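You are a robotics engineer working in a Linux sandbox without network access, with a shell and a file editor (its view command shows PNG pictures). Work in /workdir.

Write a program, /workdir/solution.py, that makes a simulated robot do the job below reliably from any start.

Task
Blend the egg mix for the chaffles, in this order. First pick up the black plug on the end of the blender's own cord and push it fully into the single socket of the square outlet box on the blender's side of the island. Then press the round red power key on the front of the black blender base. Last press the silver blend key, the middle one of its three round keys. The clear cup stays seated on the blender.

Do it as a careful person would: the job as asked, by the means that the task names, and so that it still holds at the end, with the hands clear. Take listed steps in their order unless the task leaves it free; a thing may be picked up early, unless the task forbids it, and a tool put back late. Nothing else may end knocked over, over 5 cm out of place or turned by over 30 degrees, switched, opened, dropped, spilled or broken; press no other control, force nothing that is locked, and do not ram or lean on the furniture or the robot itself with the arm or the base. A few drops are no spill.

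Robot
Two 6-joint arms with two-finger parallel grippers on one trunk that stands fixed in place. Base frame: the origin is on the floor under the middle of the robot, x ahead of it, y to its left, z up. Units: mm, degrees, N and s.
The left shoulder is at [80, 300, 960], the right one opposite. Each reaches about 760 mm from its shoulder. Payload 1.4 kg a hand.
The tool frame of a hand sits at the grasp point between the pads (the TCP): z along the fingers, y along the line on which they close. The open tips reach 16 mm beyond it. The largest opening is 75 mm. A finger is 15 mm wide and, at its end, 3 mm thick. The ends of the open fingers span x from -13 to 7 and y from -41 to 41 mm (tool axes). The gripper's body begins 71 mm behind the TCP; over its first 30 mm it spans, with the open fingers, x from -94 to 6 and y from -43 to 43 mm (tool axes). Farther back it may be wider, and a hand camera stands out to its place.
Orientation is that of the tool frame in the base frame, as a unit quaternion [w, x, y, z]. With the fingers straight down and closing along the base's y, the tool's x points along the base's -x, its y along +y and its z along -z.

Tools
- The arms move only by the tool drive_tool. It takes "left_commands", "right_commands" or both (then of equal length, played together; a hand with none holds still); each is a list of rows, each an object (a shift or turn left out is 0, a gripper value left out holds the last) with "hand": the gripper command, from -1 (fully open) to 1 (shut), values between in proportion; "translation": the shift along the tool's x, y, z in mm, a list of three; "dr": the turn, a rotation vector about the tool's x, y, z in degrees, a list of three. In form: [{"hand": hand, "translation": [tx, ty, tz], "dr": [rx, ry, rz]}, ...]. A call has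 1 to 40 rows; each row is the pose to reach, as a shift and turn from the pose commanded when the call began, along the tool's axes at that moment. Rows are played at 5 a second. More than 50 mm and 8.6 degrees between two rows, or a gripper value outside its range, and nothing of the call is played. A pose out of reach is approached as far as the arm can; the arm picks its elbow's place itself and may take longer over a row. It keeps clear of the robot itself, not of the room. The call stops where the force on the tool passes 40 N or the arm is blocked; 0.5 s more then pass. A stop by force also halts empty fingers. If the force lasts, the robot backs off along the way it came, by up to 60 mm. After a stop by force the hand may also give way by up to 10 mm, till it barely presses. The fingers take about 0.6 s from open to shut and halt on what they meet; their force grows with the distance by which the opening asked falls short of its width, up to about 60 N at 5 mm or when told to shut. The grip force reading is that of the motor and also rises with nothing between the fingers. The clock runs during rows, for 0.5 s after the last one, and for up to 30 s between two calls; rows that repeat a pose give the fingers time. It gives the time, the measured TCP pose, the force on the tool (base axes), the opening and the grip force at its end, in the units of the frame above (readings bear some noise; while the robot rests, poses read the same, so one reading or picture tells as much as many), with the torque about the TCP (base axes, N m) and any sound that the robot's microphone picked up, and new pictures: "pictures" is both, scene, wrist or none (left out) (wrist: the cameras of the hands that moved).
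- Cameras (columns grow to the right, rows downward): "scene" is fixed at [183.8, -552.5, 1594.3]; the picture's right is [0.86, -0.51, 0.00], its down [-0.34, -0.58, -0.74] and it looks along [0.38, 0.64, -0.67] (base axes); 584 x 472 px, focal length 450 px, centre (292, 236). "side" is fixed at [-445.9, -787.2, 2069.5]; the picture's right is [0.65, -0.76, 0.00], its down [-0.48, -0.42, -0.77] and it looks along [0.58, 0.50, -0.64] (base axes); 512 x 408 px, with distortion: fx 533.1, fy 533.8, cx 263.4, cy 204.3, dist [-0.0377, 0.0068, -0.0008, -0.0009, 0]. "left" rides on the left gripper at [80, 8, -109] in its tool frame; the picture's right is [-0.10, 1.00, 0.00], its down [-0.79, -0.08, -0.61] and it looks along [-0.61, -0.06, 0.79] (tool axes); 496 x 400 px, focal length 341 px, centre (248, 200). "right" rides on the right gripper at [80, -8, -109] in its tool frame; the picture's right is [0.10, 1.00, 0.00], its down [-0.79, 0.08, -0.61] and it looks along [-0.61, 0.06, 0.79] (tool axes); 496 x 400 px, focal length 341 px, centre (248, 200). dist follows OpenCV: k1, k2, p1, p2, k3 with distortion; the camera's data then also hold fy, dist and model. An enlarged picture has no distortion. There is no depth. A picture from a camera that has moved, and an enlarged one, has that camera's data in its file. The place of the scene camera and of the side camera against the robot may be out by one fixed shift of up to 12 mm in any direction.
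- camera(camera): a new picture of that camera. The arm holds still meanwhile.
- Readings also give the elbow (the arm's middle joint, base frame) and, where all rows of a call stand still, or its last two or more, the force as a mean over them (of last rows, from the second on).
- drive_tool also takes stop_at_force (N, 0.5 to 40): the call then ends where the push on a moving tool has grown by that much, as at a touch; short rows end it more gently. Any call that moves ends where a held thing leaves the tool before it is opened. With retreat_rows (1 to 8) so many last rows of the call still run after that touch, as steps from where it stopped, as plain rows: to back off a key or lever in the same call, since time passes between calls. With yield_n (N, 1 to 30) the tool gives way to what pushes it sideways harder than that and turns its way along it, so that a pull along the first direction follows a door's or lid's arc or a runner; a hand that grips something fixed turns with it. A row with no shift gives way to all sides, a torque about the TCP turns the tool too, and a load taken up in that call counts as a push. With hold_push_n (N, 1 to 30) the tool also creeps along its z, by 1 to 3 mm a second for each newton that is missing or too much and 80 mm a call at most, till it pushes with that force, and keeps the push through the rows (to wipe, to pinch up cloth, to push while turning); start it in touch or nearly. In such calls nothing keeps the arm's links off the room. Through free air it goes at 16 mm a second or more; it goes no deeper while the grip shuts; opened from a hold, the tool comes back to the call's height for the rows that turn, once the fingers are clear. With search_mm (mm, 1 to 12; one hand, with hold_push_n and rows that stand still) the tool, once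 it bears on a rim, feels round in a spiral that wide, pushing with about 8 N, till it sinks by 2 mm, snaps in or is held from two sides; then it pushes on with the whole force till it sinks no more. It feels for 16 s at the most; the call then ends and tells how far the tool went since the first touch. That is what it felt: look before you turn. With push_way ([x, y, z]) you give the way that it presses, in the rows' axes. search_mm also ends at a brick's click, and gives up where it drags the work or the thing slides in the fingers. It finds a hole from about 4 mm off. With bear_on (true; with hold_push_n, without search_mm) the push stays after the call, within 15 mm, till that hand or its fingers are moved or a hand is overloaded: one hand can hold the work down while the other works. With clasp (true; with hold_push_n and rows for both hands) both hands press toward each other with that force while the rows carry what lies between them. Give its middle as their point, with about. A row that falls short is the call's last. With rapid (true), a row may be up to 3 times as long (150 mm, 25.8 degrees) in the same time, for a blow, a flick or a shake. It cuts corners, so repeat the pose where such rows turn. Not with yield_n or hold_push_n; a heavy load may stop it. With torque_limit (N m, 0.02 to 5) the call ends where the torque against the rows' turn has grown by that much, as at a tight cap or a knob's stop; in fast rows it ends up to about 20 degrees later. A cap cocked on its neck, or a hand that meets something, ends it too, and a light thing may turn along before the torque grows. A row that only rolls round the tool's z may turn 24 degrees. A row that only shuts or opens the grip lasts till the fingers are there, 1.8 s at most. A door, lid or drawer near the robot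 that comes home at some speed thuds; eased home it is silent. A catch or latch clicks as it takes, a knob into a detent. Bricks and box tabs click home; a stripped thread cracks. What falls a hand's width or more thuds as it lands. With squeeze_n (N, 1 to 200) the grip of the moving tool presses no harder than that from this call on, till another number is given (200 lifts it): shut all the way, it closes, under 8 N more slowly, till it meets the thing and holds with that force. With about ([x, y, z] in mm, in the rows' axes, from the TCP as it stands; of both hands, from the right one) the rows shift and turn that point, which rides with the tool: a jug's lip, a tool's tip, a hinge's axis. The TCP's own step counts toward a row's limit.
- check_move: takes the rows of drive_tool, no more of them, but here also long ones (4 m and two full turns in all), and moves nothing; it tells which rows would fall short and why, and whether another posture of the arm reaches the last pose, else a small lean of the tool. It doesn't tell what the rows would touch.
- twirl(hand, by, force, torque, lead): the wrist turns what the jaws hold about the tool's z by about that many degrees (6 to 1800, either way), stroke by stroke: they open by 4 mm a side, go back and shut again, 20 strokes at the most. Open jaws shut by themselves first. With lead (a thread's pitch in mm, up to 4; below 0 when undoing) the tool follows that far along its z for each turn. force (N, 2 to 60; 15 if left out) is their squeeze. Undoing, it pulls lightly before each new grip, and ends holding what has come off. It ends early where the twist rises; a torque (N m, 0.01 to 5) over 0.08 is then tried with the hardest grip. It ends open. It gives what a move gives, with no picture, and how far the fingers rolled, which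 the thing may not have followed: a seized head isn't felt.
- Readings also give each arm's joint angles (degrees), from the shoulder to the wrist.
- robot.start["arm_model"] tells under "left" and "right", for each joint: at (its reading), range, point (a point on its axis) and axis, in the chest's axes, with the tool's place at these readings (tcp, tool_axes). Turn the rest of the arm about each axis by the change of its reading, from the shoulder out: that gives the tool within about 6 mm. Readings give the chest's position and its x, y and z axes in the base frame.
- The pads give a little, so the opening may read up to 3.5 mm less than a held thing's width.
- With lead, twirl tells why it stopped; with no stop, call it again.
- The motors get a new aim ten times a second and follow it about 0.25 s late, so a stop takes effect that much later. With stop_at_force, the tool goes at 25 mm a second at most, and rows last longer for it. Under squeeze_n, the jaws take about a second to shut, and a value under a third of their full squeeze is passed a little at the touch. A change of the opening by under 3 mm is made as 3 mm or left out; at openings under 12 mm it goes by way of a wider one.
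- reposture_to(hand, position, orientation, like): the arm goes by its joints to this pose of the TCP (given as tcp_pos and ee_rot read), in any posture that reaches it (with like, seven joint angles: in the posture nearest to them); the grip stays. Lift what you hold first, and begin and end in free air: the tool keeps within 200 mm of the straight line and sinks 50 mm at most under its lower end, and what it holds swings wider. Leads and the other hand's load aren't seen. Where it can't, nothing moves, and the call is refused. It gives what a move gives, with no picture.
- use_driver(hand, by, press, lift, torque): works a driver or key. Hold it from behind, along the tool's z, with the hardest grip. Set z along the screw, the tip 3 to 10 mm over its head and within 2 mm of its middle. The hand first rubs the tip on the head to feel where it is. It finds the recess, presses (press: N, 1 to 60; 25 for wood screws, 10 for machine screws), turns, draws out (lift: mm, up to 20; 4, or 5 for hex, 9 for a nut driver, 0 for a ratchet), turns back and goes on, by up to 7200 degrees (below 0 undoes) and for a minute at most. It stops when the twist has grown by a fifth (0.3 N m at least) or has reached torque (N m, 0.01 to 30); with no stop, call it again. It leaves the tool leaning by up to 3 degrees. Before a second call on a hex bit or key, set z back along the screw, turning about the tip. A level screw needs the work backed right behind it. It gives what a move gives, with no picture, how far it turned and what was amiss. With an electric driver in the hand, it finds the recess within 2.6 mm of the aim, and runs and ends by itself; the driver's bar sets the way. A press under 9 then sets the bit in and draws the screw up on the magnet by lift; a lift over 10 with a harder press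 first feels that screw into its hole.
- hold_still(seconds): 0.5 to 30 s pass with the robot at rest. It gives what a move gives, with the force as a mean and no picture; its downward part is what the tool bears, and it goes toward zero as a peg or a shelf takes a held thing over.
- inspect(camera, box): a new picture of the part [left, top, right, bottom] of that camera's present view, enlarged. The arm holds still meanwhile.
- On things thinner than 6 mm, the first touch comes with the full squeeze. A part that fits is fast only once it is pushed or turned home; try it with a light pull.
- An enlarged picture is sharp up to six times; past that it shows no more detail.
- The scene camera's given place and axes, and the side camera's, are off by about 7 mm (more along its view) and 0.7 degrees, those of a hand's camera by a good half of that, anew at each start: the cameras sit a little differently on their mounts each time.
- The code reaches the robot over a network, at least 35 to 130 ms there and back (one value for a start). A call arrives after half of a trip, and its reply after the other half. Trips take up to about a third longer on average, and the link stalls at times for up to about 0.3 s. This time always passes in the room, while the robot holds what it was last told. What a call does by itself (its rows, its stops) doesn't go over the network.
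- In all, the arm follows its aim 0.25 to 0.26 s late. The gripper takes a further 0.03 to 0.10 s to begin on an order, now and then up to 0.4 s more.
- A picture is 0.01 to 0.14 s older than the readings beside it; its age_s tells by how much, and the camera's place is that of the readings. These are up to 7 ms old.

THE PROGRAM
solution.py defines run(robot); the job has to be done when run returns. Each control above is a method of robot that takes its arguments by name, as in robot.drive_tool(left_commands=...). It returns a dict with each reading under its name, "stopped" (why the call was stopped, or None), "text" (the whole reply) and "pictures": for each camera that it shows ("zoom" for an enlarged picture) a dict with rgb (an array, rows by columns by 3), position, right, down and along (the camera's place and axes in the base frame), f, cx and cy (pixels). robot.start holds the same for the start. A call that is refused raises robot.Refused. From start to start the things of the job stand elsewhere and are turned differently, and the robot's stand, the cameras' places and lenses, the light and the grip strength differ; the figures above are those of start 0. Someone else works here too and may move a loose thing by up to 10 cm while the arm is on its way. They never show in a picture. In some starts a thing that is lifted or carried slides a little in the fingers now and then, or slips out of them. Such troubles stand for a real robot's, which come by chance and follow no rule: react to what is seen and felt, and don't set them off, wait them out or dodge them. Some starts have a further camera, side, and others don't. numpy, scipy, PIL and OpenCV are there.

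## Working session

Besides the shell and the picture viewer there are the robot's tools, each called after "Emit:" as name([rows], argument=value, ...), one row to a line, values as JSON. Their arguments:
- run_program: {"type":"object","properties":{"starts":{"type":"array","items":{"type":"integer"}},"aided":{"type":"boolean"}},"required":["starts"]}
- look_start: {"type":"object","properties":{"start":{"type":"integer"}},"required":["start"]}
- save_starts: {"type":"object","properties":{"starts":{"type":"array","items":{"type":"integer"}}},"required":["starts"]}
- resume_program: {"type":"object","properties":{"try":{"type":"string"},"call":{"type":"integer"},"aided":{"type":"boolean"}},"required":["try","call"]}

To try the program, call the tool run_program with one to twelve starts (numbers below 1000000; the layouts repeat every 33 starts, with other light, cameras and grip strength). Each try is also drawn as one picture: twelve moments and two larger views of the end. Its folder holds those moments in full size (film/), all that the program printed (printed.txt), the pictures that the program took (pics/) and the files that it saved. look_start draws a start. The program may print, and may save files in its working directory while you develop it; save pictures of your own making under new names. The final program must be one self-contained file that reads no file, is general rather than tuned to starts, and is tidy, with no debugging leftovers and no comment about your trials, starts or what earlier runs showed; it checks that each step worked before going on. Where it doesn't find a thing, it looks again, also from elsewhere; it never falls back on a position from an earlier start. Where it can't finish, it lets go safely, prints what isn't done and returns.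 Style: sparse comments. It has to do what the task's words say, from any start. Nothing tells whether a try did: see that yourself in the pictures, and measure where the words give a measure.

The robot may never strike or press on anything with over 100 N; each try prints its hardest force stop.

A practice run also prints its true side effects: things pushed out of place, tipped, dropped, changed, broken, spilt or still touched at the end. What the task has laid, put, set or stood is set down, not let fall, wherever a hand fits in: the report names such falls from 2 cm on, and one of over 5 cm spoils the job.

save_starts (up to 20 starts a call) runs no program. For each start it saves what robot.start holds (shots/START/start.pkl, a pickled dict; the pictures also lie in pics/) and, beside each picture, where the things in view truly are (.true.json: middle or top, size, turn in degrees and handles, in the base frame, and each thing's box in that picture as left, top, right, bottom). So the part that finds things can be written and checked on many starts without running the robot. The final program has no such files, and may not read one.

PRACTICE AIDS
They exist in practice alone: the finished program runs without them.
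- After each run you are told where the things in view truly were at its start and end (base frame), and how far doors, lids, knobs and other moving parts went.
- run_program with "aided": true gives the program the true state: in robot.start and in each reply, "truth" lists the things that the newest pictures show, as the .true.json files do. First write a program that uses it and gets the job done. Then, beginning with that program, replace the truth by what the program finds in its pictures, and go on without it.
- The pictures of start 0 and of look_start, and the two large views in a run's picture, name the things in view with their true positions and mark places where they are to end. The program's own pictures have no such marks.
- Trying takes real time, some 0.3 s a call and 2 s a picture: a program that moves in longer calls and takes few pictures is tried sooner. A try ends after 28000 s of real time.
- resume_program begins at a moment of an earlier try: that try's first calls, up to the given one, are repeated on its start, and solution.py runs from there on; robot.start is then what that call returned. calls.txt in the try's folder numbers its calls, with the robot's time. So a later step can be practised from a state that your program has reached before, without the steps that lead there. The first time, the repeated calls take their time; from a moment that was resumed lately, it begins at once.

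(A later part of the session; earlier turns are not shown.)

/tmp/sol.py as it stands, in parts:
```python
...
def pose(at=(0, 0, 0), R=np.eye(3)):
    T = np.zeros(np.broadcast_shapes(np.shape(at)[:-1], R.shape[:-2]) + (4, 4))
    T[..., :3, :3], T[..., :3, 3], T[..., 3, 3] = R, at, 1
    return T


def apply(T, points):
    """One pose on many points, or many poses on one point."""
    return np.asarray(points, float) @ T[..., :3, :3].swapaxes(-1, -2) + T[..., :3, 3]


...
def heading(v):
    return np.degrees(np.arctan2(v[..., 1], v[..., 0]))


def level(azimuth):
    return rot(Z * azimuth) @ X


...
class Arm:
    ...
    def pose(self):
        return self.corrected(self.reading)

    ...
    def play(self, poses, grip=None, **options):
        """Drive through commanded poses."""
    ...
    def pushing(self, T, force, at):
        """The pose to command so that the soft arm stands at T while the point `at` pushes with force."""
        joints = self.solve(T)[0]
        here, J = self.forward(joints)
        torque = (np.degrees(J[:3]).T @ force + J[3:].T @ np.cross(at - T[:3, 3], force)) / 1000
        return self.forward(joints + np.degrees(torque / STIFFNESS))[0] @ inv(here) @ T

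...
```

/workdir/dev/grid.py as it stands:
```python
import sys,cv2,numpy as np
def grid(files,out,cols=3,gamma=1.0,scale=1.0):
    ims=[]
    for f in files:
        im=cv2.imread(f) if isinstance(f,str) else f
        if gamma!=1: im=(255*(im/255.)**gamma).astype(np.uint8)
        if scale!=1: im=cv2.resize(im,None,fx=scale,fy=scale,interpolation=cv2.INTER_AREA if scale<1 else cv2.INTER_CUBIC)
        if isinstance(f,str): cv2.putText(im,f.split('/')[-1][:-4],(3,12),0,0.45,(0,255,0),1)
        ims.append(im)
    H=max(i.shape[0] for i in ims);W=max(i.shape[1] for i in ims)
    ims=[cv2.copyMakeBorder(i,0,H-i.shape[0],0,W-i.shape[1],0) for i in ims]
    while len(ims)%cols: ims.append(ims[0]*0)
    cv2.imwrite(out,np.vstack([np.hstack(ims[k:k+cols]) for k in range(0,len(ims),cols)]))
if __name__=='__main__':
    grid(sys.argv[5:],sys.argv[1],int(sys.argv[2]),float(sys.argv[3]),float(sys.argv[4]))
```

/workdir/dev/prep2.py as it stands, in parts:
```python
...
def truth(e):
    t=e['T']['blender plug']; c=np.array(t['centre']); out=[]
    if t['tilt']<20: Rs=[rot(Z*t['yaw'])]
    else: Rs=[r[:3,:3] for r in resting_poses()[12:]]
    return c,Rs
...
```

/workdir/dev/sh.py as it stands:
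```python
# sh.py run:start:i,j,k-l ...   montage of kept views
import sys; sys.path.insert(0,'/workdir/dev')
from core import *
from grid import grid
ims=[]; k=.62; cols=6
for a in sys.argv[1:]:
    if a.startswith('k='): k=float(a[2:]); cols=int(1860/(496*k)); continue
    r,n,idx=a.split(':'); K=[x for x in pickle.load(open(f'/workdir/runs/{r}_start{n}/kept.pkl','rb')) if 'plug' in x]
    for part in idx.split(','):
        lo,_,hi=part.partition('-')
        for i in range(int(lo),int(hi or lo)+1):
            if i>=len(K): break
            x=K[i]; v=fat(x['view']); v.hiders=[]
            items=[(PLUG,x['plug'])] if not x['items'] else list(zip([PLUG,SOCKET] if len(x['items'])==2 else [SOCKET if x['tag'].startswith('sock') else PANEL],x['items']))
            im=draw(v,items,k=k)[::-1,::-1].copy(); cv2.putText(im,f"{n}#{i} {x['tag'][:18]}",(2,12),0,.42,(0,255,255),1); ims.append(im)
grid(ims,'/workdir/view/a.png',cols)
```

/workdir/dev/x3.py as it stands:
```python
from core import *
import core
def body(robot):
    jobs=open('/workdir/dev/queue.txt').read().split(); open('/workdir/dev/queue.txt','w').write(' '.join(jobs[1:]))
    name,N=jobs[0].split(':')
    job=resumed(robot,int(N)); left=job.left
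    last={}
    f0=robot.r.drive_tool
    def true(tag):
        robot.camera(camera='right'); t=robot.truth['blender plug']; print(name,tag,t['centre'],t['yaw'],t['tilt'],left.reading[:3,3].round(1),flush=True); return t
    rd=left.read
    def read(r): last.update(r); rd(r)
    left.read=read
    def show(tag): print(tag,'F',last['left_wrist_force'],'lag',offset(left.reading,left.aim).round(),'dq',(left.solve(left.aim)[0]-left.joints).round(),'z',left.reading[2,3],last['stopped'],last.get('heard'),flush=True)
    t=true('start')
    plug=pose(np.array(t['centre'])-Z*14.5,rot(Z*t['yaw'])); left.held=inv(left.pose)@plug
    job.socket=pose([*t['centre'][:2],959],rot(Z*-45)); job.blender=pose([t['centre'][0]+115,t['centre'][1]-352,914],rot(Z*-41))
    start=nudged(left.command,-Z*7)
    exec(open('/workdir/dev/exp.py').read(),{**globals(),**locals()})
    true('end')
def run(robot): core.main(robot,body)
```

```bash
cd /workdir; sed -n 110,175p runs/052_start376/calls.txt | cut -c1-200; grep -n "pushed\|STOP\|MISSED\|SHORT\|LAG" runs/052_start376/dbg.txt | cut -c1-260 | head -50
```

```text
110 182.3 s inspect
111 182.4 s inspect
112 184.7 s drive_tool
113 186.8 s drive_tool
114 186.9 s inspect
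115 187.0 s inspect
116 189.3 s drive_tool
117 189.3 s inspect
118 189.5 s inspect
119 191.8 s drive_tool
120 191.8 s inspect
121 191.9 s inspect
122 195.2 s drive_tool
123 198.5 s drive_tool
124 200.2 s drive_tool
125 200.3 s inspect
126 201.6 s drive_tool
127 203.1 s drive_tool
128 204.3 s drive_tool
129 205.6 s drive_tool
130 208.5 s drive_tool
131 211.1 s drive_tool
132 211.1 s inspect
133 212.4 s drive_tool
134 213.6 s drive_tool
135 214.7 s drive_tool
136 216.1 s drive_tool
137 219.0 s drive_tool
138 221.2 s drive_tool
139 221.2 s inspect
140 221.4 s inspect
141 223.0 s drive_tool
142 224.5 s drive_tool
143 225.7 s drive_tool
144 227.0 s drive_tool
145 229.9 s drive_tool
146 232.1 s drive_tool
147 232.1 s inspect
148 232.3 s inspect
149 233.8 s drive_tool
150 235.3 s drive_tool
151 236.7 s drive_tool
152 238.1 s drive_tool
153 241.2 s drive_tool
154 244.0 s drive_tool
155 246.5 s drive_tool
156 246.6 s inspect
157 247.1 s inspect
158 251.4 s drive_tool
159 256.7 s drive_tool
160 259.1 s drive_tool
161 263.1 s drive_tool
162 263.1 s inspect
163 263.5 s inspect
164 264.0 s inspect
165 266.8 s drive_tool
166 266.8 s inspect
167 267.3 s inspect
168 269.2 s drive_tool
169 270.4 s drive_tool
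170 271.5 s drive_tool
171 271.6 s inspect
172 272.1 s inspect
173 274.9 s drive_tool
174 277.1 s drive_tool
175 277.1 s inspect
89:STOP left stopped in row 14 (left hand): the arm was blocked; the commanded pose is now the measured one
90:SHORT left insert plug_in [ 0.   1.3 -1.3  0.   0.2  0.1] [-12.   49.1  48.   39.5  42.4 -38.1] [28, 28, 28] ["rm can: row 1 (row 1: the arm can't take that pose from this posture; short by 0.0 mm and 3.0 degrees)"]
93:pushed 29  4.0
94:STOP left stopped in row 12 (left hand): the arm was blocked; the commanded pose is now the measured one
97:pushed 33  4.12
98:LAG left [ 0.7 -8.5 30.3 -1.1 -3.4 -1.3] [-11.8  49.4  49.2  38.4  43.4 -38.6]
99:LAG left [ 3.2 -6.5 30.  -0.9 -4.  -1.2] [-11.7  49.3  49.2  39.3  43.3 -38.6]
100:STOP left stopped in row 12 (left hand): the arm was blocked (hand on something outside); the commanded pose is now the measured one
101:SHORT left insert plug_in [ 0.9  2.5 -2.5  0.3 -0.4  0.4] [-12.   49.3  49.4  39.3  42.5 -39. ] [31, 31, 31] ["rm can: row 1 (row 1: the arm can't take that pose from this posture; short by 0.0 mm and 3.0 degrees)"]
106:pushed 37  nan
107:STOP left stopped in row 12 (left hand): the arm was blocked; the commanded pose is now the measured one
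108:SHORT left insert plug_in [ 0.1  2.1 -1.5 -0.1  0.   0.1] [-12.4  47.7  51.4  36.9  41.4 -37.7] [31, 31, 31] ["rm can: row 1 (row 1: the arm can't take that pose from this posture; short by 0.0 mm and 3.0 degrees)"]
113:pushed 40  3.78
114:LAG left [-5.6 -9.3 51.1 -1.3 -1.3 -0.3] [-11.3  51.5  40.8  46.5  45.  -39.7]
115:LAG left [ 0.1 -5.3 31.4 -1.  -0.6  0. ] [-11.5  45.1  41.9  49.1  42.7 -38.6]
118:MISSED the plug did not go home
126:LAG left [ 1.6 -4.6 25.6  0.1 -0.1  0.4] [-11.9  37.3  69.6  16.9  45.  -34.7]
142:LAG left [ 5.4 -4.1 24.   0.4 -0.9 -0.3] [ -7.1  28.9  73.7  18.9  57.8 -34. ]
145:MISSED the plug cannot be lined up with the socket
147:LAG left [-0.4 -8.7 24.2 -1.2 -0.1 -1. ] [ 9.6 39.1 65.7 29.8 34.9 88.5]
152:MISSED the plug went out of sight
159:MISSED the plug is held out of reach
161:LAG left [ 1.6 -7.1 26.3 -0.3 -0.2  0.4] [12.  40.9 52.6 35.3 59.3 97.4]
162:LAG left [-1.7 -8.  31.6 -0.2 -0.7 -0.2] [12.5 40.7 52.7 35.4 60.2 98.8]
163:LAG left [-1.8 -8.  36.1 -0.5 -1.7 -0.6] [12.7 40.4 52.5 36.6 60.3 98.7]
168:LAG left [ 1.5 -3.3 26.6 -0.  -0.8  0. ] [ 8.9 38.7 67.  24.1 55.1 95.9]
180:LAG left [-0.5 -5.2 24.2 -0.1 -0.4 -0.2] [-0.9 25.  75.9 36.1 49.9 88. ]
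190:LAG left [ 2.2 -7.8 23.6  0.1 -0.2  0.2] [ 8.3 44.9 51.2 48.1 35.5 88.6]
191:LAG left [ 0.9 -7.9 27.1  0.3 -0.7  0.2] [ 8.5 44.1 52.1 47.  36.4 89.5]
224:STOP left stopped in row 14 (left hand): the arm was blocked; the commanded pose is now the measured one
225:SHORT left insert plug_in [ 0.1  1.2 -1.5  0.   0.2  0.1] [-11.9  48.8  48.1  38.7  42.6 -36. ] [28, 28, 28] ["rm can: row 1 (row 1: the arm can't take that pose from this posture; short by 0.0 mm and 3.0 degrees)"]
228:pushed 29  6.21
229:LAG left [ 2.3 -5.4 25.   0.3 -0.6 -0.1] [-11.8  47.3  52.3  36.7  45.2 -37.4]
230:STOP left stopped in row 11 (left hand): the arm was blocked; the commanded pose is now the measured one
231:SHORT left insert plug_in [ 0.1  0.4 -1.9  0.  -0.1  0.2] [-12.1  48.5  47.6  39.7  42.7 -36.8] [29, 29, 29] ["rm can: row 1 (row 1: the arm can't take that pose from this posture; short by 0.0 mm and 3.0 degrees)"]
234:pushed 33  4.79
235:STOP left stopped in row 11 (left hand): the arm was blocked; the commanded pose is now the measured one
236:SHORT left insert plug_in [ 0.  -0.1 -1.7  0.  -0.   0.1] [-11.9  48.4  47.9  39.6  43.3 -36.9] [29, 29, 29] ["rm can: row 1 (row 1: the arm can't take that pose from this posture; short by 0.0 mm and 3.0 degrees)"]
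239:pushed 37  4.37
240:STOP left stopped in row 12 (left hand): the arm was blocked; the commanded pose is now the measured one
241:SHORT left insert plug_in [ 0.2 -0.6 -1.3 -0.1  0.1 -0.2] [-12.   48.2  48.9  38.9  43.1 -36.8] [29, 29, 29] ["rm can: row 1 (row 1: the arm can't take that pose from this posture; short by 0.0 mm and 3.0 degrees)"]
244:pushed 40  4.45
245:LAG left [-4.1 -4.6 52.9 -1.2 -1.9 -0.2] [-11.1  49.7  42.9  44.7  46.1 -38.2]
246:LAG left [-1.8  0.  26.1 -0.9  0.2  0.3] [-11.3  43.7  42.2  46.6  43.3 -36.8]
249:MISSED the plug did not go home
275:LAG left [-0.2  0.5 24.1  0.2  0.1  0.7] [ -8.   49.3  40.5  48.1  52.3 -39.4]
276:LAG left [ 1.2 -0.6 30.6  0.2 -0.9  0.8] [ -7.9  48.6  40.7  49.5  52.9 -39. ]
277:LAG left [ 1.6 -2.  26.9  0.  -0.8  0.2] [ -7.7  47.4  41.2  48.5  53.6 -38.3]
284:LAG left [ 0.   1.3 28.8  0.2 -0.8 -0.1] [ -5.5  45.4  42.   53.8  63.  -35.5]
285:LAG left [ 0.3  0.9 31.4  0.2 -1.3 -0. ] [ -5.5  43.7  42.2  54.7  63.  -35.5]
```

```bash
cd /workdir; for d in runs/04[1-9]_start* runs/05[0-2]_start*; do [ -f $d/dbg.txt ] || continue; s=$(grep "^pushed" $d/dbg.txt | awk '{printf "%s/%s/%s ", $2,$3,$4}'); h=$(grep -B200 -m1 "^pushed" $d/dbg.txt | grep "held" | tail -1 | cut -c1-70); n=${d##*start}; echo "${d:5:3} $n L$((n%33)) $s | $h"; done | cut -c1-200
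```

```text
043 160 L28 29/snap/nan  |    held [-0.5 -1.5 16.6] 58.36 [-1.   0.2 -0. ] twist -114.82
043 166 L1 29/snap/0.11  |    held [-1.2  0.6 20.5] 59.04 [-0.  1. -0.] twist -20.1
043 167 L2 29/snap/-0.12  |    held [-2.7  0.4 18.8] 55.98 [0. 1. 0.] twist -28.42
043 170 L5 29/snap/0.14  |    held [-0.4  0.7 17.5] 55.93 [-0.1  1.   0. ] twist -32.9
043 171 L6 29/snap/0.25  |    held [ 1.7 -0.  18.3] 57.12 [ 0.  1. -0.] twist -80.62
043 173 L8 29/snap/0.11  |    held [-3.7  0.5 19.3] 57.39 [-0.1  1.   0. ] twist -21.11
043 174 L9 29/snap/0.01  |    held [ 1.4  0.8 18.8] 58.38 [-0.1  1.   0. ] twist -26.55
043 176 L11 29/snap/0.02  |    held [ 3.4  0.4 17.2] 59.39 [-0.1  1.   0. ] twist -25.83
043 178 L13 29/snap/0.2  |    held [ 4.4  0.1 19.9] 62.4 [-0.  1. -0.] twist -20.95
043 180 L15  | 
043 181 L16 29/snap/0.05  |    held [ 0.3  0.8 21.7] 55.43 [-0.1  1.   0. ] twist -75.15
043 183 L18  | 
044 180 L15 29/snap/-0.7  |    held [-0.4  0.1 19.2] 52.9 [-1.  0.  0.] twist -163.92
044 182 L17 29/snap/-0.69  |    held [-0.3 -2.5 20.3] 56.52 [-1. -0.  0.] twist -155.67
044 183 L18 29/snap/-3.82  |    held [-1.6  0.8 18.9] 59.91 [0.1 1.  0. ] twist -23.85
044 192 L27 29/snap/-0.25  |    held [-0.3 -0.1 17.7] 62.2 [-1. -0.  0.] twist -136.21
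044 193 L28 29/snap/nan  |    held [-0.1 -0.6 18. ] 57.92 [-1.   0.1  0. ] twist -114.23
044 195 L30 29/4.4/ 33/3.38/ 37/snap/-0.06  |    held [-10.4  -1.4  22.5] 68.83 [-0.1  1.  -0.1] twist -14.03
044 211 L13 29/snap/-0.13  |    held [-0.4 -0.1 17.9] 56.86 [-1.  0.  0.] twist -109.03
044 213 L15 29/snap/-0.48  |    held [-0.3 -0.6 20.5] 57.36 [-1.  0.  0.] twist -162.49
044 215 L17 29/snap/-0.29  |    held [-0.5 -0.7 20.3] 53.14 [-1. -0.  0.] twist -151.86
044 216 L18 29/snap/0.16  |    held [ 0.2  0.8 19.2] 68.18 [-0.1  1.  -0. ] twist -35.01
044 246 L15 29/snap/-0.62  |    held [-0.7  2.9 17.3] 51.34 [-1.  0.  0.] twist -159.39
044 249 L18 29/snap/0.17  |    held [ 0.9  0.8 20.1] 56.31 [-0.1  1.   0. ] twist -24.42
046 304 L7 29/snap/-0.27  |    held [-0.  -1.  17.7] 56.84 [-1.   0.1  0. ] twist -153.85
046 307 L10 29/snap/0.2  |    held [ 3.7  0.5 18.2] 60.62 [-0.  1.  0.] twist -105.49
046 310 L13 29/snap/0.22  |    held [ 0.1  0.2 18.6] 64.4 [0. 1. 0.] twist -26.19
046 311 L14 29/snap/0.04  |    held [ 3.3 -0.  19.3] 59.86 [ 0.  1. -0.] twist -31.43
046 312 L15 29/snap/-0.46  |    held [-0.3  1.5 18.8] 52.19 [-1.  0.  0.] twist -147.05
046 314 L17 29/snap/0.27  |    held [-2.5  0.8 20.4] 57.75 [-0.  1.  0.] twist 23.44
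046 315 L18 29/snap/0.07  |    held [-0.4  0.4 19.4] 60.75 [-0.  1.  0.] twist -31.19
046 322 L25 29/snap/0.02  |    held [ 0.9 -0.2 18.9] 57.71 [0. 1. 0.] twist -88.0
046 324 L27 29/snap/-0.69  |    held [-0.6  0.4 20.8] 60.1 [-1.  0. -0.] twist -133.51
046 325 L28 29/snap/-1.53  |    held [-0.7  0.9 19.7] 62.49 [-1. -0. -0.] twist -117.46
046 327 L30 29/snap/-0.1  |    held [ 0.8  1.6 23.2] 50.76 [-1.  -0.1  0.1] twist -165.24
046 355 L25 29/snap/0.03  |    held [-0.6  0.8 18.1] 57.55 [-0.1  1.   0. ] twist -93.97
049 322 L25  | 
050 322 L25  | 
051 330 L0 29/snap/0.1  |    held [ 5.5  0.2 19.3] 66.84 [ 0.  1. -0.] twist -32.29
051 332 L2 29/snap/0.02  |    held [-1.5  0.6 20.2] 66.24 [-0.  1. -0.] twist -36.02
051 335 L5 29/snap/0.32  |    held [ 1.5  0.5 18.4] 57.96 [-0.  1.  0.] twist -26.56
051 338 L8 29/snap/-0.04  |    held [-0.8  0.4 18.4] 56.94 [-0.1  1.   0. ] twist -24.2
051 341 L11 29/snap/-0.12  |    held [-0.8  0.2 19.1] 59.47 [-0.  1.  0.] twist -22.32
051 343 L13 29/snap/0.26  |    held [ 0.6  0.  17.8] 57.13 [0. 1. 0.] twist -22.57
051 344 L14 29/snap/0.07  |    held [ 2.2  0.4 20.3] 63.06 [ 0.  1. -0.] twist -31.71
051 345 L15 29/snap/-0.1  |    held [-0.4  0.5 18.1] 50.7 [-1. -0.  0.] twist -143.23
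051 348 L18 29/snap/0.24  |    held [-0.1  0.6 20.4] 57.95 [ 0.  1. -0.] twist -25.75
051 353 L23 29/snap/nan  |    held [ 2.1  0.  19.1] 64.24 [ 0.  1. -0.] twist -20.31
051 356 L26 29/snap/0.06  |    held [-3.7  0.8 19.3] 63.37 [-0.1  1.   0. ] twist -40.72
051 358 L28 29/snap/-0.36  |    held [-0.5 -0.8 18.1] 58.86 [-1.  0. -0.] twist -115.5
052 363 L0 29/snap/-0.1  |    held [ 3.1  1.2 19.7] 65.98 [-0.  1.  0.] twist -6.62
052 364 L1 29/snap/0.08  |    held [ 4.3 -0.  19. ] 58.96 [-0.  1.  0.] twist -61.06
052 376 L13 29/4.0/ 33/4.12/ 37/nan/ 40/3.78/ 29/6.21/ 33/4.79/ 37/4.37/ 40/4.45/  |    held [ 3.3  0.4 18.3] 66.83 [ 0.  1. -0.] twist -28.26
052 378 L15 29/snap/-0.21  |    held [-0.5  0.4 16. ] 50.55 [-1.  0. -0.] twist -234.72
052 380 L17 29/snap/0.03  |    held [-3.4  0.3 20. ] 62.03 [ 0.  1. -0.] twist 8.06
052 381 L18 29/snap/0.0  |    held [ 0.4  0.4 17.9] 59.0 [-0.  1.  0.] twist -4.76
052 383 L20 29/snap/0.07  |    held [ 0.5  0.1 21.2] 56.21 [-0.  1.  0.] twist -31.11
052 391 L28 29/snap/nan  |    held [-0.7 -0.9 17.8] 58.18 [-1.  0. -0.] twist -118.49
052 409 L13 29/snap/0.26  |    held [ 3.8  0.2 17.4] 56.65 [0. 1. 0.] twist -17.27
052 411 L15 29/snap/-0.6  |    held [-0.2 -0.7 18.7] 48.86 [-1.  0.  0.] twist -152.9
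052 413 L17 29/snap/-0.35  |    held [-0.3 -2.6 20.8] 57.07 [-1. -0.  0.] twist -155.84
052 424 L28 29/snap/-0.21  |    held [-0.6  1.  20.2] 58.83 [-1. -0. -0.] twist -114.88
```

```bash
cd /workdir; sed -n 74,118p runs/052_start376/dbg.txt | cut -c1-210
```

```text
   miss [-2.4  1.6 -0.1] 10.89
157s  shut 19.0  | true [ 568.   45. 1063.] 140.0 107
166s #30 see left 0.79 0.73 off [ -4.4   3.8   4.4 -10.9   2.1 -10.1] at [ 565.1   43.3 1062.4] yaw -51 tilt 113 | true [ 568.   45. 1062.] 140.0 107 ERR [-2.9 -1.7  0.4] RAW [-2.9 -1.7  5.9] [ -72.   63. -134.
   held [ 3.3  0.4 18.3] 66.83 [ 0.  1. -0.] twist -28.26
182s #31 sock right 0.76 [ 2.2  1.6  1.1 -0.8  0.4 -0. ] 
182s #32 sock right 0.86 [-1.  -1.6  0.4 -0.  -0.1  0. ] 
182s #33 both 0.80 rel [ 2.8  6.9 38.2] yaw 0.9 lean [-7.7  0.5] | true [-0.   7.1 38.5] 136.0 8
182s #34 both 0.86 rel [ 2.8  6.9 38.2] yaw 0.9 lean [-7.7  0.5] | true [-0.   7.1 38.5] 136.0 8
187s #35 both 0.87 rel [ 2.  -2.7 34.7] yaw 0.6 lean [ 0.5 -1.1] | true [ 1.4 -2.8 34.5] 135.0 1
187s #36 both 0.83 rel [ 2.  -2.7 34.7] yaw 0.6 lean [ 0.5 -1.1] | true [ 1.4 -2.8 34.5] 135.0 1
189s #37 both 0.87 rel [ 1.8  0.7 22. ] yaw -0.1 lean [-0.7 -0.1] | true [ 0.7  0.7 22.5] 134.0 1
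189s #38 both 0.80 rel [ 1.8  0.7 22. ] yaw -0.1 lean [-0.7 -0.1] | true [ 0.7  0.7 22.5] 134.0 1
192s #39 both 0.85 rel [ 0.1 -0.1 21.2] yaw -0.1 lean [0.6 0.1] | true [ 0.   0.  21.5] 134.0 1
192s #40 both 0.80 rel [ 0.1 -0.1 21.2] yaw -0.1 lean [0.6 0.1] | true [ 0.   0.  21.5] 134.0 1
195s  entered rel [ 0.8 -1.7 11.5] yaw -0.8 lean [-0.6  0.5] | true [-0.7  0.7 12.5] 134.0 2
STOP left stopped in row 14 (left hand): the arm was blocked; the commanded pose is now the measured one
SHORT left insert plug_in [ 0.   1.3 -1.3  0.   0.2  0.1] [-12.   49.1  48.   39.5  42.4 -38.1] [28, 28, 28] ["rm can: row 1 (row 1: the arm can't take that pose from this posture; short by 0.0 mm and 3.0 degre
200s #41 sock right 0.88 [ 0.5 -1.3  0.2  0.2 -0.1 -0.3] 
200s #42 both out 0.72 4.0 rel [-0.2  0.   8.6] yaw 0.0 lean [-1.2 -0. ] | true [-0.7  0.7  4.5] 135.0 1
pushed 29  4.0
STOP left stopped in row 12 (left hand): the arm was blocked; the commanded pose is now the measured one
211s #43 sock right 0.88 [ 0.9 -1.6  0.5  0.2 -0.1 -0.3] 
211s #44 both out 0.70 4.1 rel [-0.1 -0.   8.4] yaw 0.6 lean [-1.  -0.2] | true [-1.4 -0.   4.5] 135.0 1
pushed 33  4.12
LAG left [ 0.7 -8.5 30.3 -1.1 -3.4 -1.3] [-11.8  49.4  49.2  38.4  43.4 -38.6]
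LAG left [ 3.2 -6.5 30.  -0.9 -4.  -1.2] [-11.7  49.3  49.2  39.3  43.3 -38.6]
STOP left stopped in row 12 (left hand): the arm was blocked (hand on something outside); the commanded pose is now the measured one
SHORT left insert plug_in [ 0.9  2.5 -2.5  0.3 -0.4  0.4] [-12.   49.3  49.4  39.3  42.5 -39. ] [31, 31, 31] ["rm can: row 1 (row 1: the arm can't take that pose from this posture; short by 0.0 mm and 3.0 degre
221s #45 sock right 0.77 [ 1.1 -1.7  0.4  0.2 -0.1 -0.2] 
221s #46 both out 0.62 nan rel [-0.1 -0.1  6.5] yaw -0.2 lean [-1.8 -0.5] | true [-1.4 -0.   3.5] 135.0 2
221s #47 sock left 0.68 [-20.1   5.2   0.3   0.4  -0.7  -6.6] 
221s #48 both out 0.62 nan rel [-0.1 -0.8 10.1] yaw 2.0 lean [-0.4  0.6] | true [-1.4 -0.   3.5] 135.0 2
pushed 37  nan
STOP left stopped in row 12 (left hand): the arm was blocked; the commanded pose is now the measured one
SHORT left insert plug_in [ 0.1  2.1 -1.5 -0.1  0.   0.1] [-12.4  47.7  51.4  36.9  41.4 -37.7] [31, 31, 31] ["rm can: row 1 (row 1: the arm can't take that pose from this posture; short by 0.0 mm and 3.0 degre
232s #49 sock right 0.87 [ 1.4 -1.7  0.4  0.2 -0.1 -0.4] 
232s #50 both out 0.68 3.8 rel [-0.4 -0.   7.7] yaw 0.7 lean [-1.2 -0.1] | true [-1.4 -0.   3.5] 135.0 2
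232s #51 sock left 0.75 [-2.8 18.3  1.9  1.6  0.4  3.5] 
232s #52 both out 0.68 3.8 rel [0.1 0.2 8.9] yaw 0.0 lean [-0.6 -1.7] | true [-1.4 -0.   3.5] 135.0 2
pushed 40  3.78
LAG left [-5.6 -9.3 51.1 -1.3 -1.3 -0.3] [-11.3  51.5  40.8  46.5  45.  -39.7]
LAG left [ 0.1 -5.3 31.4 -1.  -0.6  0. ] [-11.5  45.1  41.9  49.1  42.7 -38.6]
246s #53 see left 0.57 0.42 off [ 0.8 -6.  -9.9 -8.8  6.7 -1.7] at [ 647.6  307.8 1024.8] yaw -46 tilt 11 | true [ 640.  312. 1025.] 129.0 58 ERR [ 7.6 -4.2 -0.2] RAW [ 5.6 -4.7  4.6] [-45.  61.   2.]
246s #54 see left 0.57 0.45 off [  8.9 -14.    6.8 -11.6   6.1   6.6] at [ 655.7  300.4 1041.1] yaw -37 tilt 13 | true [ 640.  312. 1025.] 129.0 58 ERR [ 15.7 -11.6  16.1] RAW [ 13.4 -12.2  21. ] [-45.  61.   2
MISSED the plug did not go home
```

```bash
cd /workdir; cat src/ee_plan.py; grep -n "PALM\|def pointing" -A3 src/a_geom.py src/b_shape.py src/cc_things.py | head -60
```

```text
# ---------------------------------------------------------------- planning

BEST_SLANT, SLANTS = 58, (44, 72)     # between fingers and pins, for a hold from which the plug can be seated
PIN_SPAN = 24
STAND_OFF = pose([35, 0, -62])        # back along the camera's line of sight


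def slant(held):
    return np.degrees(np.arctan2(-held[..., 0, 2], -held[..., 2, 2]))


def twist(spin):
    """How far the cord is twisted, in degrees, for a spin as Planner.spun gives it."""
    return 2 * np.degrees(np.arctan2(spin[..., 2], spin[..., 3]))


def room_between(a, A, b, B):
    """The clearance of shape a at pose A from shape b at pose B."""
    return min(b.distance(apply(inv(B) @ A, a.skin)).min(), a.distance(apply(inv(A) @ B, b.skin)).min())


def girth(grasp):
    """How wide the plug is between the fingers of a hand at this pose in its frame."""
    along = apply(grasp, PAD)[..., 2]
    return np.select([along < 0, along > 34, abs(grasp[..., 0, 1]) < 0.7], [PIN_SPAN, 9, 20], 30)[()]


def gape(grasp):
    """How far the fingers are opened on their way to a grasp."""
    return max(32, girth(grasp) + 18)


def swings(held):
    """Poses that a held plug may have swung to: about the pads, or any way if it hangs by its cord."""
    loose = girth(inv(held)) < 15
    swing, sway, spin = combinations(range(-32, 33, 8), *([range(-20, 21, 10), (-20, 0, 20)] if loose else [[0], [0]]))
    way = held[:3, 2]
    turns = rot(np.outer(swing, Y) + np.outer(sway, unit(np.cross(Y, way)))) @ rot(np.outer(spin, way))
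    return placed(turns, PAD, PAD) @ held


def first_look(plug, hand):
    """Where a hand stops on its way to a resting plug."""
    facing = placed(hand[..., :3, :3], PAD, apply(plug, WAIST))
    beyond = ((facing - hand)[..., :3, 3] * hand[..., :3, 2]).sum(-1, keepdims=True)
    return backed(facing, 75 + np.maximum(0, beyond), 20)


def pin_grasps():
    """Poses of a hand, in the plug's frame, with a finger on the outside of each pin."""
    grasps = []
    for half, pitch in itertools.product((0, 180), (0, 25, 50, 75)):
        R = rot(Z * half) @ rot(X * pitch) @ rot(Z * 90)
        fingers = finger_shape(PIN_SPAN).skin @ R.T - R @ PAD
        grasps.append(placed(R, PAD, -Z * (5 + fingers[abs(fingers[:, 1]) < 12, 2].max())))
    return grasps


class Planner:
    """Chooses poses for both hands among the things on the worktop."""

    def __init__(self, left, right):
        self.left, self.right = left, right
        self.socket = self.blender = None
        self.cord = np.zeros((0, 3))            # points of the cord in the frame of the resting plug
        self.spin = np.array([0, 0, 0, 1.0])

    def spun(self, plugs, spin):
        """The plug's quaternion, from where its cord is untwisted, after the shortest turn from spin.

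        The sign keeps count of the way round that the cord is wound.
        """
        untwisted = self.blender[:3, :3] @ rot(Z * 90)
        q = Rotation.from_matrix(untwisted.T @ plugs[..., :3, :3]).as_quat()
        return q * np.sign((q * spin).sum(-1, keepdims=True))

    def clearance(self, T, width=75):
        """The room between a hand at T and the worktop, the blender and the outlet box."""
        points = apply(T, hand_shape(width).skin)
        rooms = [shape.distance(apply(inv(place), points)).min()
                 for shape, place in ((BLENDER, self.blender), (OUTLET, self.socket)) if place is not None]
        return min(rooms + [points[:, 2].min() - WORKTOP])

    @property
    def seat(self):
        """The plug in the socket with its cord bent toward the blender; any other way it gets under the plug."""
        return self.socket if apply(inv(self.socket), self.blender[:3, 3])[0] > 0 else self.socket @ HALF_TURN

    def seatable(self, held, spin):
        """Whether the left hand can seat the plug when it holds it so, without winding the cord up."""
        along = apply(inv(held), PAD)[..., 2]
        fits = (SLANTS[0] < slant(held)) & (slant(held) < SLANTS[1]) & (abs(held[..., 1, 2]) < 0.3)
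        fits &= (12 < along) & (along < 28) & (abs(twist(self.spun(self.seat, spin))) < 180)
        return fits & (self.left.solve(nudged(self.seat, Z * 25) @ inv(held))[1] > 3)

    def steepest_slant(self):
        """The slant for a hold across the plug's width: the steeper it is, the better the camera sees the socket."""
        slants = np.arange(BEST_SLANT - 7, BEST_SLANT + 1)
        spare = self.left.spare(nudged(self.seat, Z * 35) @ placed(pointing(90, slants - 2), PAD, WAIST))
        return min(slants[spare > 6], default=BEST_SLANT)

    def grasp_options(self, plug, near):
        """Poses of the left hand round a resting plug's body, its neck or the cord next to that.

        Gives the poses, what each is worth so far, and the plug's pose in the hand once the fingers are shut.
        """
        azimuth, tilt, roll = combinations(range(-90, 61, 4), range(30, 71, 4), range(-105, 106, 15))
        R = pointing(azimuth, tilt, roll)
        change = 0 * roll if near is None else norm(turn_of(R @ near[:3, :3].T), axis=1)
        closing = R[:, :, 1] @ plug[:3, :3]
        sides = np.vstack([X, Y, -X, -Y])
        spots = [(WAIST, sides[np.argmax(closing @ sides.T, 1)], 36, 0), (NECK, unit(closing * [1, 1, 0]), 12, -7)]
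        if len(self.cord) > 3:
            way = unit(self.cord[2] - self.cord[0])
            spots.append((self.cord[1], unit(closing - np.outer(closing @ way, way)), 9, -12))
        options = []
        for spot, faces, most, bonus in spots:
            skew = arccos((faces * closing).sum(1))
            good = (skew < most) & (change < 25)
            hands = placed(R[good], PAD, np.maximum(apply(plug, spot), [-np.inf, -np.inf, WORKTOP + 12]))
            squared = plug[:3, :3] @ rot(unit(np.cross(faces, closing)) * skew[:, None])[good]
            worth = bonus - 0.4 * skew - 2 * np.maximum(0, skew - 17) - 0.15 * np.minimum(abs(roll), 30) - 0.5 * change
            options.append((hands, worth[good], inv(hands) @ placed(squared, spot, apply(plug, spot))))
        return map(np.concatenate, zip(*options))

    def grasp(self, plug, near=None):
        """The left hand's best pose, in the frame of a resting plug, to grip it."""
        hands, worth, held = self.grasp_options(plug, near)
        spare = self.left.spare(hands, first_look(plug, hands))
        sight = self.left.sight(inv(plug) @ hands)
        worth += 0.5 * np.minimum(spare, 20) + 40 * np.minimum(0, sight - 0.7)
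        worth -= 30 * ~self.left.frames(backed(hands, 38), plug[:3, 3]) + 20 * ((sight < 0.6) & (girth(inv(held)) < 15))
        # A hold that is not fit for the socket costs one hand-over, or two if the cord is much twisted.
        wound = twist(self.spin) - heading(hands[:, :3, 2])
        hand_overs = 0.03 * abs(slant(held) - 30) + 0.3 * np.clip(wound - 55, 0, 20)
        worth += np.where(self.seatable(held, self.spin), 30 - 0.4 * abs(slant(held) - BEST_SLANT), -hand_overs)
        best, chosen = -np.inf, None
        for i in np.argsort(-worth):
            if spare[i] < 2 or worth[i] < best:
                continue
            grasp = inv(plug) @ hands[i]
            total = worth[i] - np.interp(self.room_from_cord(grasp), (-4, 12, 20), (36, 4, 0))
            if total > best:
                room = min(self.clearance(hands[i], gape(grasp)), self.clearance(first_look(plug, hands[i])))
                if room > 1.5 and total - max(0, 8 - room) > best:
                    best, chosen = total - max(0, 8 - room), grasp
                    info = (*desc(hands[i]), apply(grasp, PAD)[2], gap(inv(grasp), held[i])[1], slant(held[i]), girth(chosen), spare[i], room, self.room_from_cord(grasp), sight[i], best)  #DBG
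        if chosen is None:
            raise Missed('the plug cannot be gripped where it lies')
        dbg('  grasp az %d tilt %d roll %d at %d skew %d slant %d girth %d spare %d room %d free %d sight %.1f worth %d' % info, 'twist %d' % twist(self.spin))  #DBG
        return chosen

    def room_from_cord(self, grasp):
        """How near the open hand comes to the cord on its way in, and to the plug's body if it goes for the cord."""
        points = self.cord if girth(grasp) > 15 else np.vstack([self.cord, PLUG.corners[PLUG.corners[:, 2] < 30]])
        points = apply(inv(grasp), points) + np.outer(range(0, 61, 15), Z)[:, None]
        return hand_shape(gape(grasp)).distance(points.reshape(-1, 3)).min(initial=np.inf)

    def meeting_poses(self):
        """Poses of the right hand for a hand-over beside the blender, and what each is worth."""
        azimuth, tilt, roll = combinations(range(10, 101, 10), range(60, 111, 10), range(-105, 106, 15))
        places = apply(self.blender, [(-175, -60, 190), (-200, -50, 140), (-205, -105, 160), (-250, -100, 150)])
        rights = placed(pointing(azimuth, tilt, roll), PAD, places[:, None]).reshape(-1, 4, 4)
        spare = self.right.spare(rights, rights @ STAND_OFF)
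        worth = 0.6 * np.minimum(spare, 25) - np.repeat([0, 0, 2, 8], len(roll))
        rights, worth = rights[spare > 6], worth[spare > 6]
        room = np.array([min(self.clearance(T, 48), self.clearance(T @ STAND_OFF) + 10) for T in rights])
        return rights[room > 42], (worth + 0.2 * np.minimum(room, 70))[room > 42]

    def meeting(self, rights, worth, pins, grasp):
        """The best pose of the plug for both hands to hold it at once, as (worth, pose)."""
        room = room_between(hand_shape(48), pins, hand_shape(girth(grasp) + 22), grasp)
        plugs = rights @ inv(pins)
        lefts = plugs @ grasp
        easy = (worth > -np.inf) & (lefts[:, 0, 2] > 0) & (lefts[:, 2, 2] < 0.4)
        if room > 1 and easy.any():
            plugs, lefts = plugs[easy], lefts[easy]
            spare = self.left.spare(lefts, lefts @ STAND_OFF, backed(lefts, 70))
            apart = arccos(pins[:3, 2] @ grasp[:3, 2])
            total = worth[easy] + 0.6 * np.minimum(spare, 25) + min(room, 10) + 0.2 * min(0, apart - 110)
            # The cord should leave away from the right hand, and bend down or toward the blender.
            bend = plugs[:, :3, 0] @ unit(self.blender[:3, 0] - Z)
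            total += 10 * plugs[:, :3, 2] @ unit(Y + Z) + 20 * np.minimum(0, bend - 0.45)
            for i in np.argsort(-total):
                if spare[i] > 6 and self.clearance(lefts[i], 48) > 38:
                    return total[i], plugs[i]
        return -np.inf, None

    def taking(self, rights, worth, pins, spin):
        """Ways for the left hand to take the plug from the right one, best first: (worth, the plug's pose, the grasp).

        The last of the three holds is only a step toward the first.
        """
        spins = self.spun(rights @ inv(pins), spin)
        plans = []
        for azimuth, twists, bonus in ((0, (-200, 40), 0), (90, (-250, -60), -14), (-90, (-60, 80), -45)):
            grasp = placed(pointing(azimuth, self.steepest_slant() if azimuth > 0 else BEST_SLANT), PAD, WAIST)
            allowed = (spins @ spin > 0.45) & (twists[0] < twist(spins)) & (twist(spins) < twists[1])
            total, plug = self.meeting(rights, np.where(allowed, worth, -np.inf), pins, grasp)
            if plug is not None and (azimuth < 0 or self.seatable(inv(grasp), self.spun(plug, spin))):
                plans.append((total + bonus, plug, grasp))
        return sorted(plans, key=lambda p: -p[0])

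    def giving(self, spin, inertia):
        """Ways for the left hand to give the plug to the right one, best first: (the plug's pose, the grasp, its spin).

        inertia is the cost of each degree by which the plug has to turn.
        """
        rights, worth = self.meeting_poses()
        now, plans = self.left.pose @ self.left.held, []
        for pins in pin_grasps():
            plugs = rights @ inv(pins)
            cost = 0.5 * np.maximum(0, abs(twist(self.spun(plugs, spin))) - 200)
            cost += inertia * norm(offset(now, plugs)[:, 3:], axis=1)
            total, plug = self.meeting(rights, worth - cost, pins, inv(self.left.held))
            for gain, back, _ in [] if plug is None else self.taking(rights, worth, pins, self.spun(plug, spin))[:1]:
                total += gain - 0.04 * gap(plug, back)[1] + 60 * pins[2, 2] + 60 * min(self.right.sight(pins), 0.7)
                plans.append((total, plug, pins, self.spun(plug, spin)))
        return [plan[1:] for plan in sorted(plans, key=lambda p: -p[0])]

    def laying(self, arm):
        """The pose in which a hand lays the plug on the worktop beside the blender."""
        R = pointing(*combinations(range(-75, 91, 15), range(30, 71, 10), range(-90, 91, 30)))
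        turns = R @ arm.held[:3, :3]
        heights = turns[:, 2] @ PLUG.middle - (turns[:, 2] @ PLUG.corners.T).min(1)
        hands = placed(R, apply(arm.held, PLUG.middle), apply(self.blender, [-150, -10, 1]) + np.outer(heights, Z))
        spare = arm.spare(hands, backed(hands, 60, 15))
        for i in np.argsort(heights + 0.1 * norm(offset(arm.pose, hands)[:, 3:], axis=1)):
            for up in (0, 5, 10):
                if spare[i] > 2 and self.clearance(nudged(hands[i], Z * up), 56) > 2:
                    return nudged(hands[i], Z * up)
        return arm.pose
src/a_geom.py:86:def pointing(azimuth, tilt, roll=0):
src/a_geom.py-87-    """Hand axes with the fingers raised by tilt from straight down, toward azimuth."""
src/a_geom.py-88-    return about(Z, azimuth) @ about(-Y, tilt) @ np.diag([-1.0, 1.0, -1.0]) @ about(Z, roll)
src/a_geom.py-89-
--
src/cc_things.py:67:PALM = Shape([loft((-62, 52, 50, 5), (-150, 52, 50, 5), at=(-43, 0))])
src/cc_things.py-68-BLENDER = Shape([loft((0, 93, 114, 20), (212, 76, 80, 20)), loft((212, 55, 55, 55), (380, 55, 55, 55), at=(0, 20))])
src/cc_things.py-69-OUTLET = Shape([loft((-45, 56, 56, 8), (8, 56, 56, 8))])      # the socket's box, with room to spare
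src/cc_things.py-70-WORKTOP = 914
```

```bash
cd /workdir; ls runs/052_start376 runs/052_start376/film runs/055_start376 runs/055_start376/film; cd dev; python sh.py k=1 052:376:41-52
```

```text
runs/052_start376:
calls.txt
dbg.txt
film
film.png
kept.pkl
pics
printed.txt
shots.png
solution.py

runs/052_start376/film:
00_0s.png
01_39s.png
02_60s.png
03_95s.png
04_124s.png
05_176s.png
06_223s.png
07_315s.png
08_391s.png
09_541s.png
10_635s.png
11_720s.png

runs/055_start376:
calls.txt
dbg.txt
film
film.png
kept.pkl
pics
printed.txt
solution.py

runs/055_start376/film:
00_192s.png
01_192s.png
02_192s.png
03_202s.png
04_202s.png
05_202s.png
06_202s.png
07_202s.png
08_202s.png
09_202s.png
10_202s.png
11_202s.png
```

View /workdir/view/a.png

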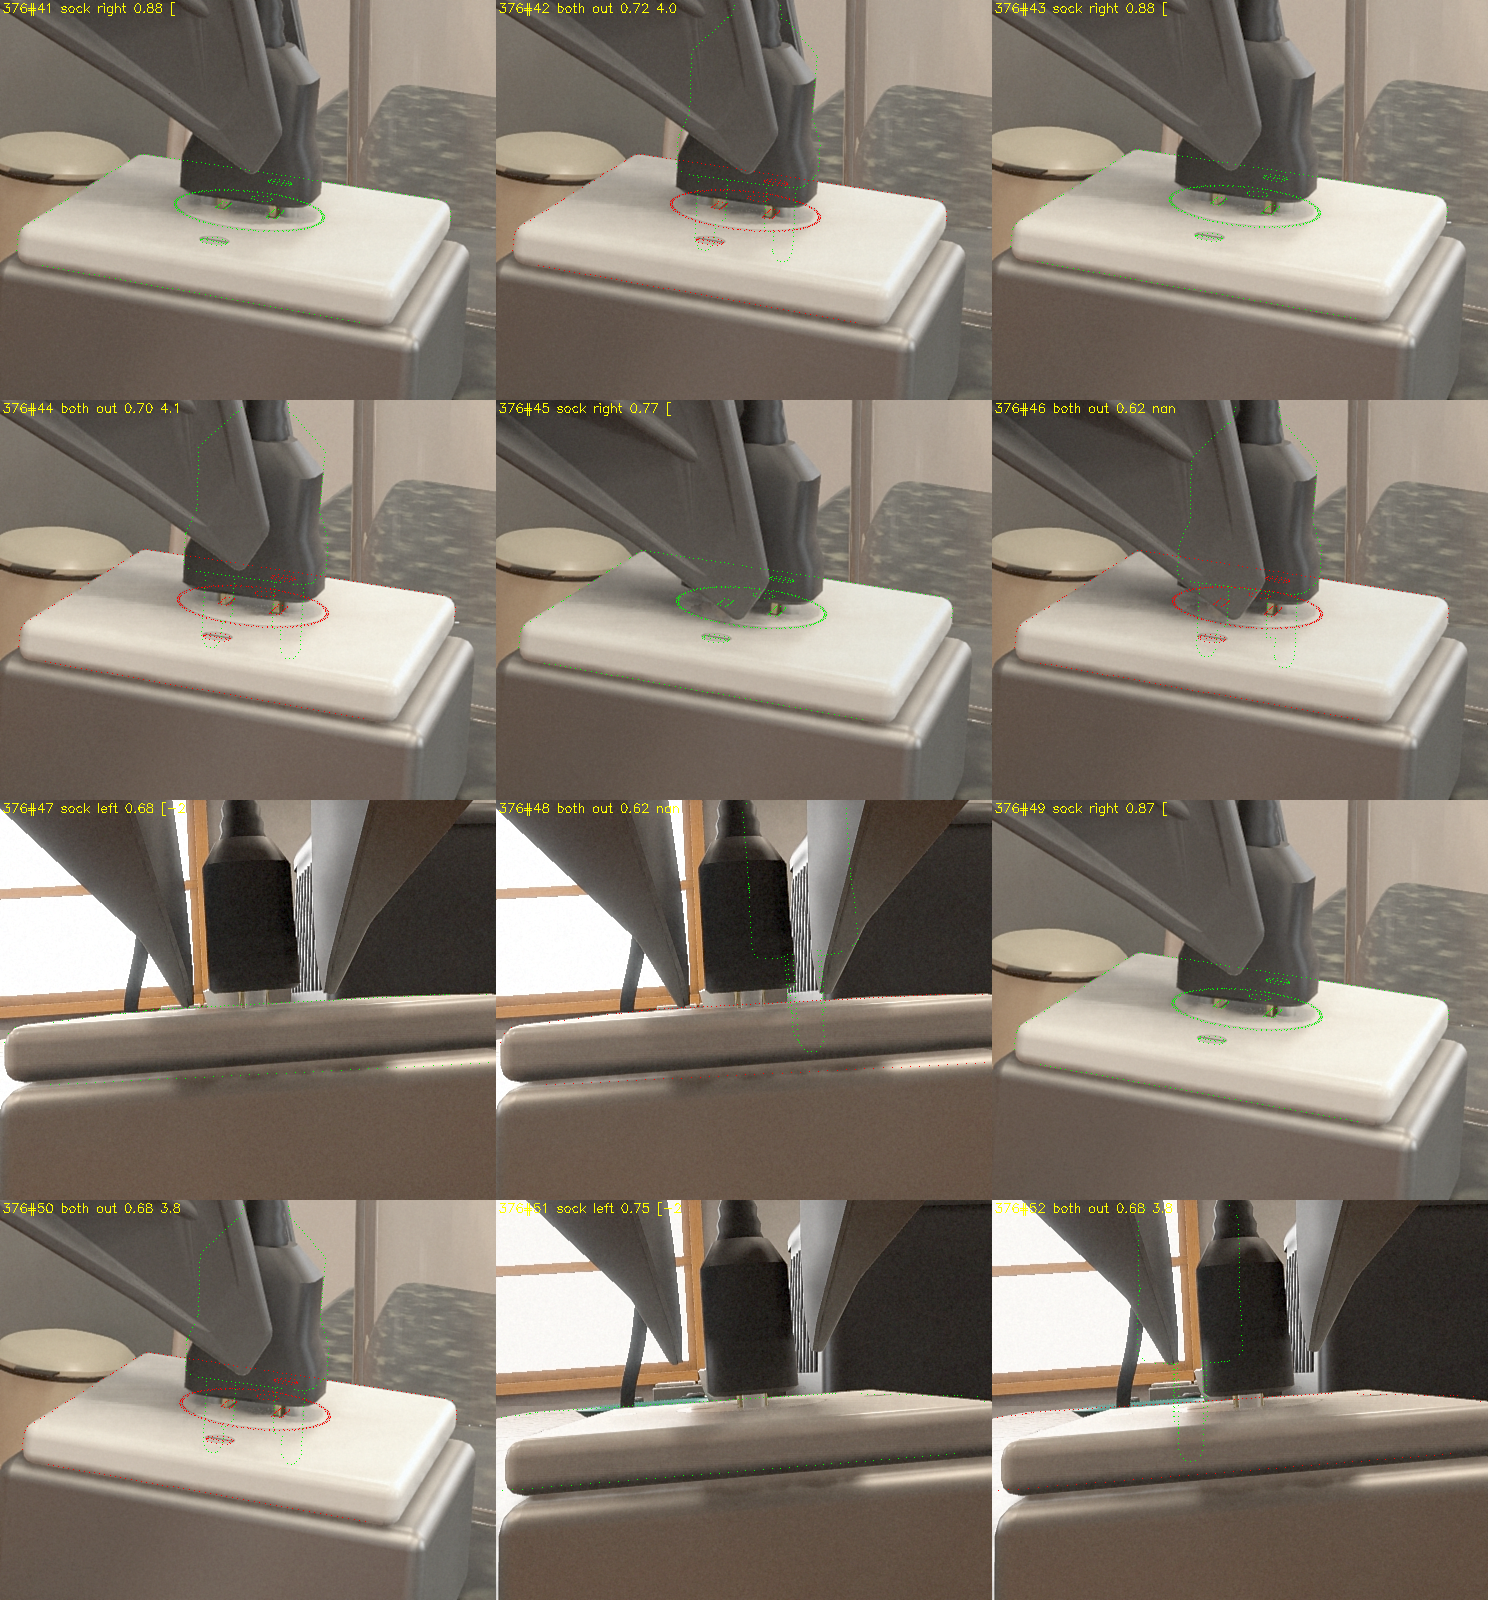

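View /workdir/runs/052_start376/film/06_223s.png

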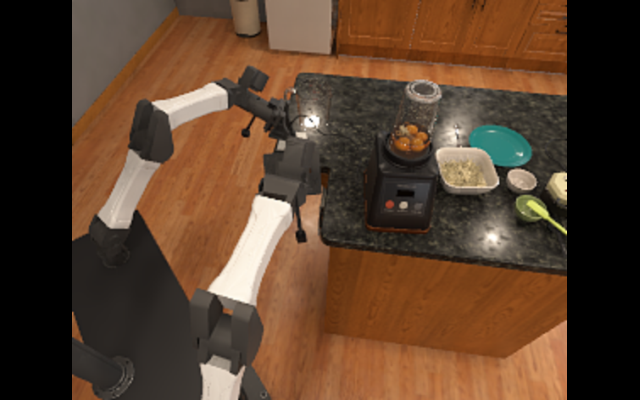

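```bash
cd /workdir; cat > dev/exp.py <<'EOF'
way=level(heading(left.pose[:3,3]-left.points[0])); sidew=np.cross(Z,way)
hw=level(heading(left.pose[:3,2])); hs=np.cross(Z,hw)
def shove(base,forces,d=-Z,shift=np.zeros(3)):
    tips=apply(base@left.held,PIN_TIPS)
    left.play([left.pushing(base,d*f,tips+shift) for f in forces])
def height():
    robot.camera(camera='right'); return robot.truth['blender plug']['centre'][2]-974
kind,*args=name.split(',')
a=[float(x) for x in args]+[0]*6
if kind=='thr':
    shove(start,np.r_[np.linspace(4,14,4),[14]*6]); print('first',last['stopped'] and 'blocked',height(),left.reading[:3,3])
    base=left.command
    for g in (14,17,20,23,26,29,32,35):
        shove(base,np.r_[np.linspace(4,g,int(g/4.5)+1),g],-Z+a[0]*way+a[1]*sidew,a[2]*hw+a[3]*hs)
        s=last['stopped']; h=last.get('heard'); F=last['left_wrist_force']
        if not s: shove(base,np.linspace(g,1,5))
        print(name,g,s and s[11:45],F,h,height(),left.reading[:3,3].round(1),flush=True)
        if h or last.get('heard'): break
EOF
echo "thr:376 thr,0.15:376 thr,-0.15:376 thr,0,0.15:376 thr,0,-0.15:376" > dev/queue.txt; cat solution.py
```

```text
import sys; sys.path.insert(0,'/workdir/dev')
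from x3 import run
```

Emit:
resume_program(try="052_start376", call=122, aided=true)

```text
start 376: the program ran to its end; ended at 200 s after 6 calls; force stops 0; side effects: blender plug is still touched; picture: runs/056_start376/film.png
truly, at the start (base frame, mm): blender plug middle [669.0, 80.0, 947.0], turned -31.0 degrees; socket middle [660.0, 313.0, 948.0], turned 135.0 degrees; power key middle [691.0, -86.0, 1016.0], slid to -0.0 (shut 0.0, open 2.0); blend key middle [718.0, -110.0, 1016.0], slid to -0.0 (shut 0.0, open 2.0); blender cord middle [685.0, 137.0, 936.0]; pulse key middle [745.0, -134.0, 1016.0], slid to -0.0 (shut 0.0, open 2.0); measuring jug middle [783.0, 387.0, 986.0], turned 135.0 degrees
truly, at the end (base frame, mm): blender plug middle [660.0, 314.0, 974.0], turned 135.0 degrees; socket middle [660.0, 313.0, 948.0], turned 135.0 degrees; power key middle [691.0, -86.0, 1016.0], slid to -0.0 (shut 0.0, open 2.0); blend key middle [718.0, -110.0, 1016.0], slid to -0.0 (shut 0.0, open 2.0); measuring jug middle [783.0, 387.0, 986.0], turned 135.0 degrees; blender cord middle [746.0, 189.0, 953.0]; blender lid middle [792.0, -25.0, 1107.0], turned 139.0 degrees; blender base middle [775.0, -38.0, 1020.0], turned 139.0 degrees; pulse key middle [745.0, -134.0, 1016.0], slid to -0.0 (shut 0.0, open 2.0); blender cup middle [792.0, -25.0, 1195.0], turned 139.0 degrees
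truly, parts that move: power key slides from 0 (shut) to 2 (open) mm: -0 at the start, -0 to -0 on the way, -0 at the end; blend key slides from 0 (shut) to 2 (open) mm: -0 at the start, -0 to -0 on the way, -0 at the end; pulse key slides from 0 (shut) to 2 (open) mm: -0 at the start, -0 to -0 on the way, -0 at the end
thr start [660.0, 314.0, 986.0] 134.0 2 [655.3 318.6 995.6]
first None 6.0 [654.  322.5 984. ]
thr 14 row 5 (left hand): the arm was blo [-12.5, -4.5, -1.5] snap 0.0 [655.4 320.2 983.5]
thr end [660.0, 314.0, 974.0] 135.0 1 [655.4 320.2 983.5]
```

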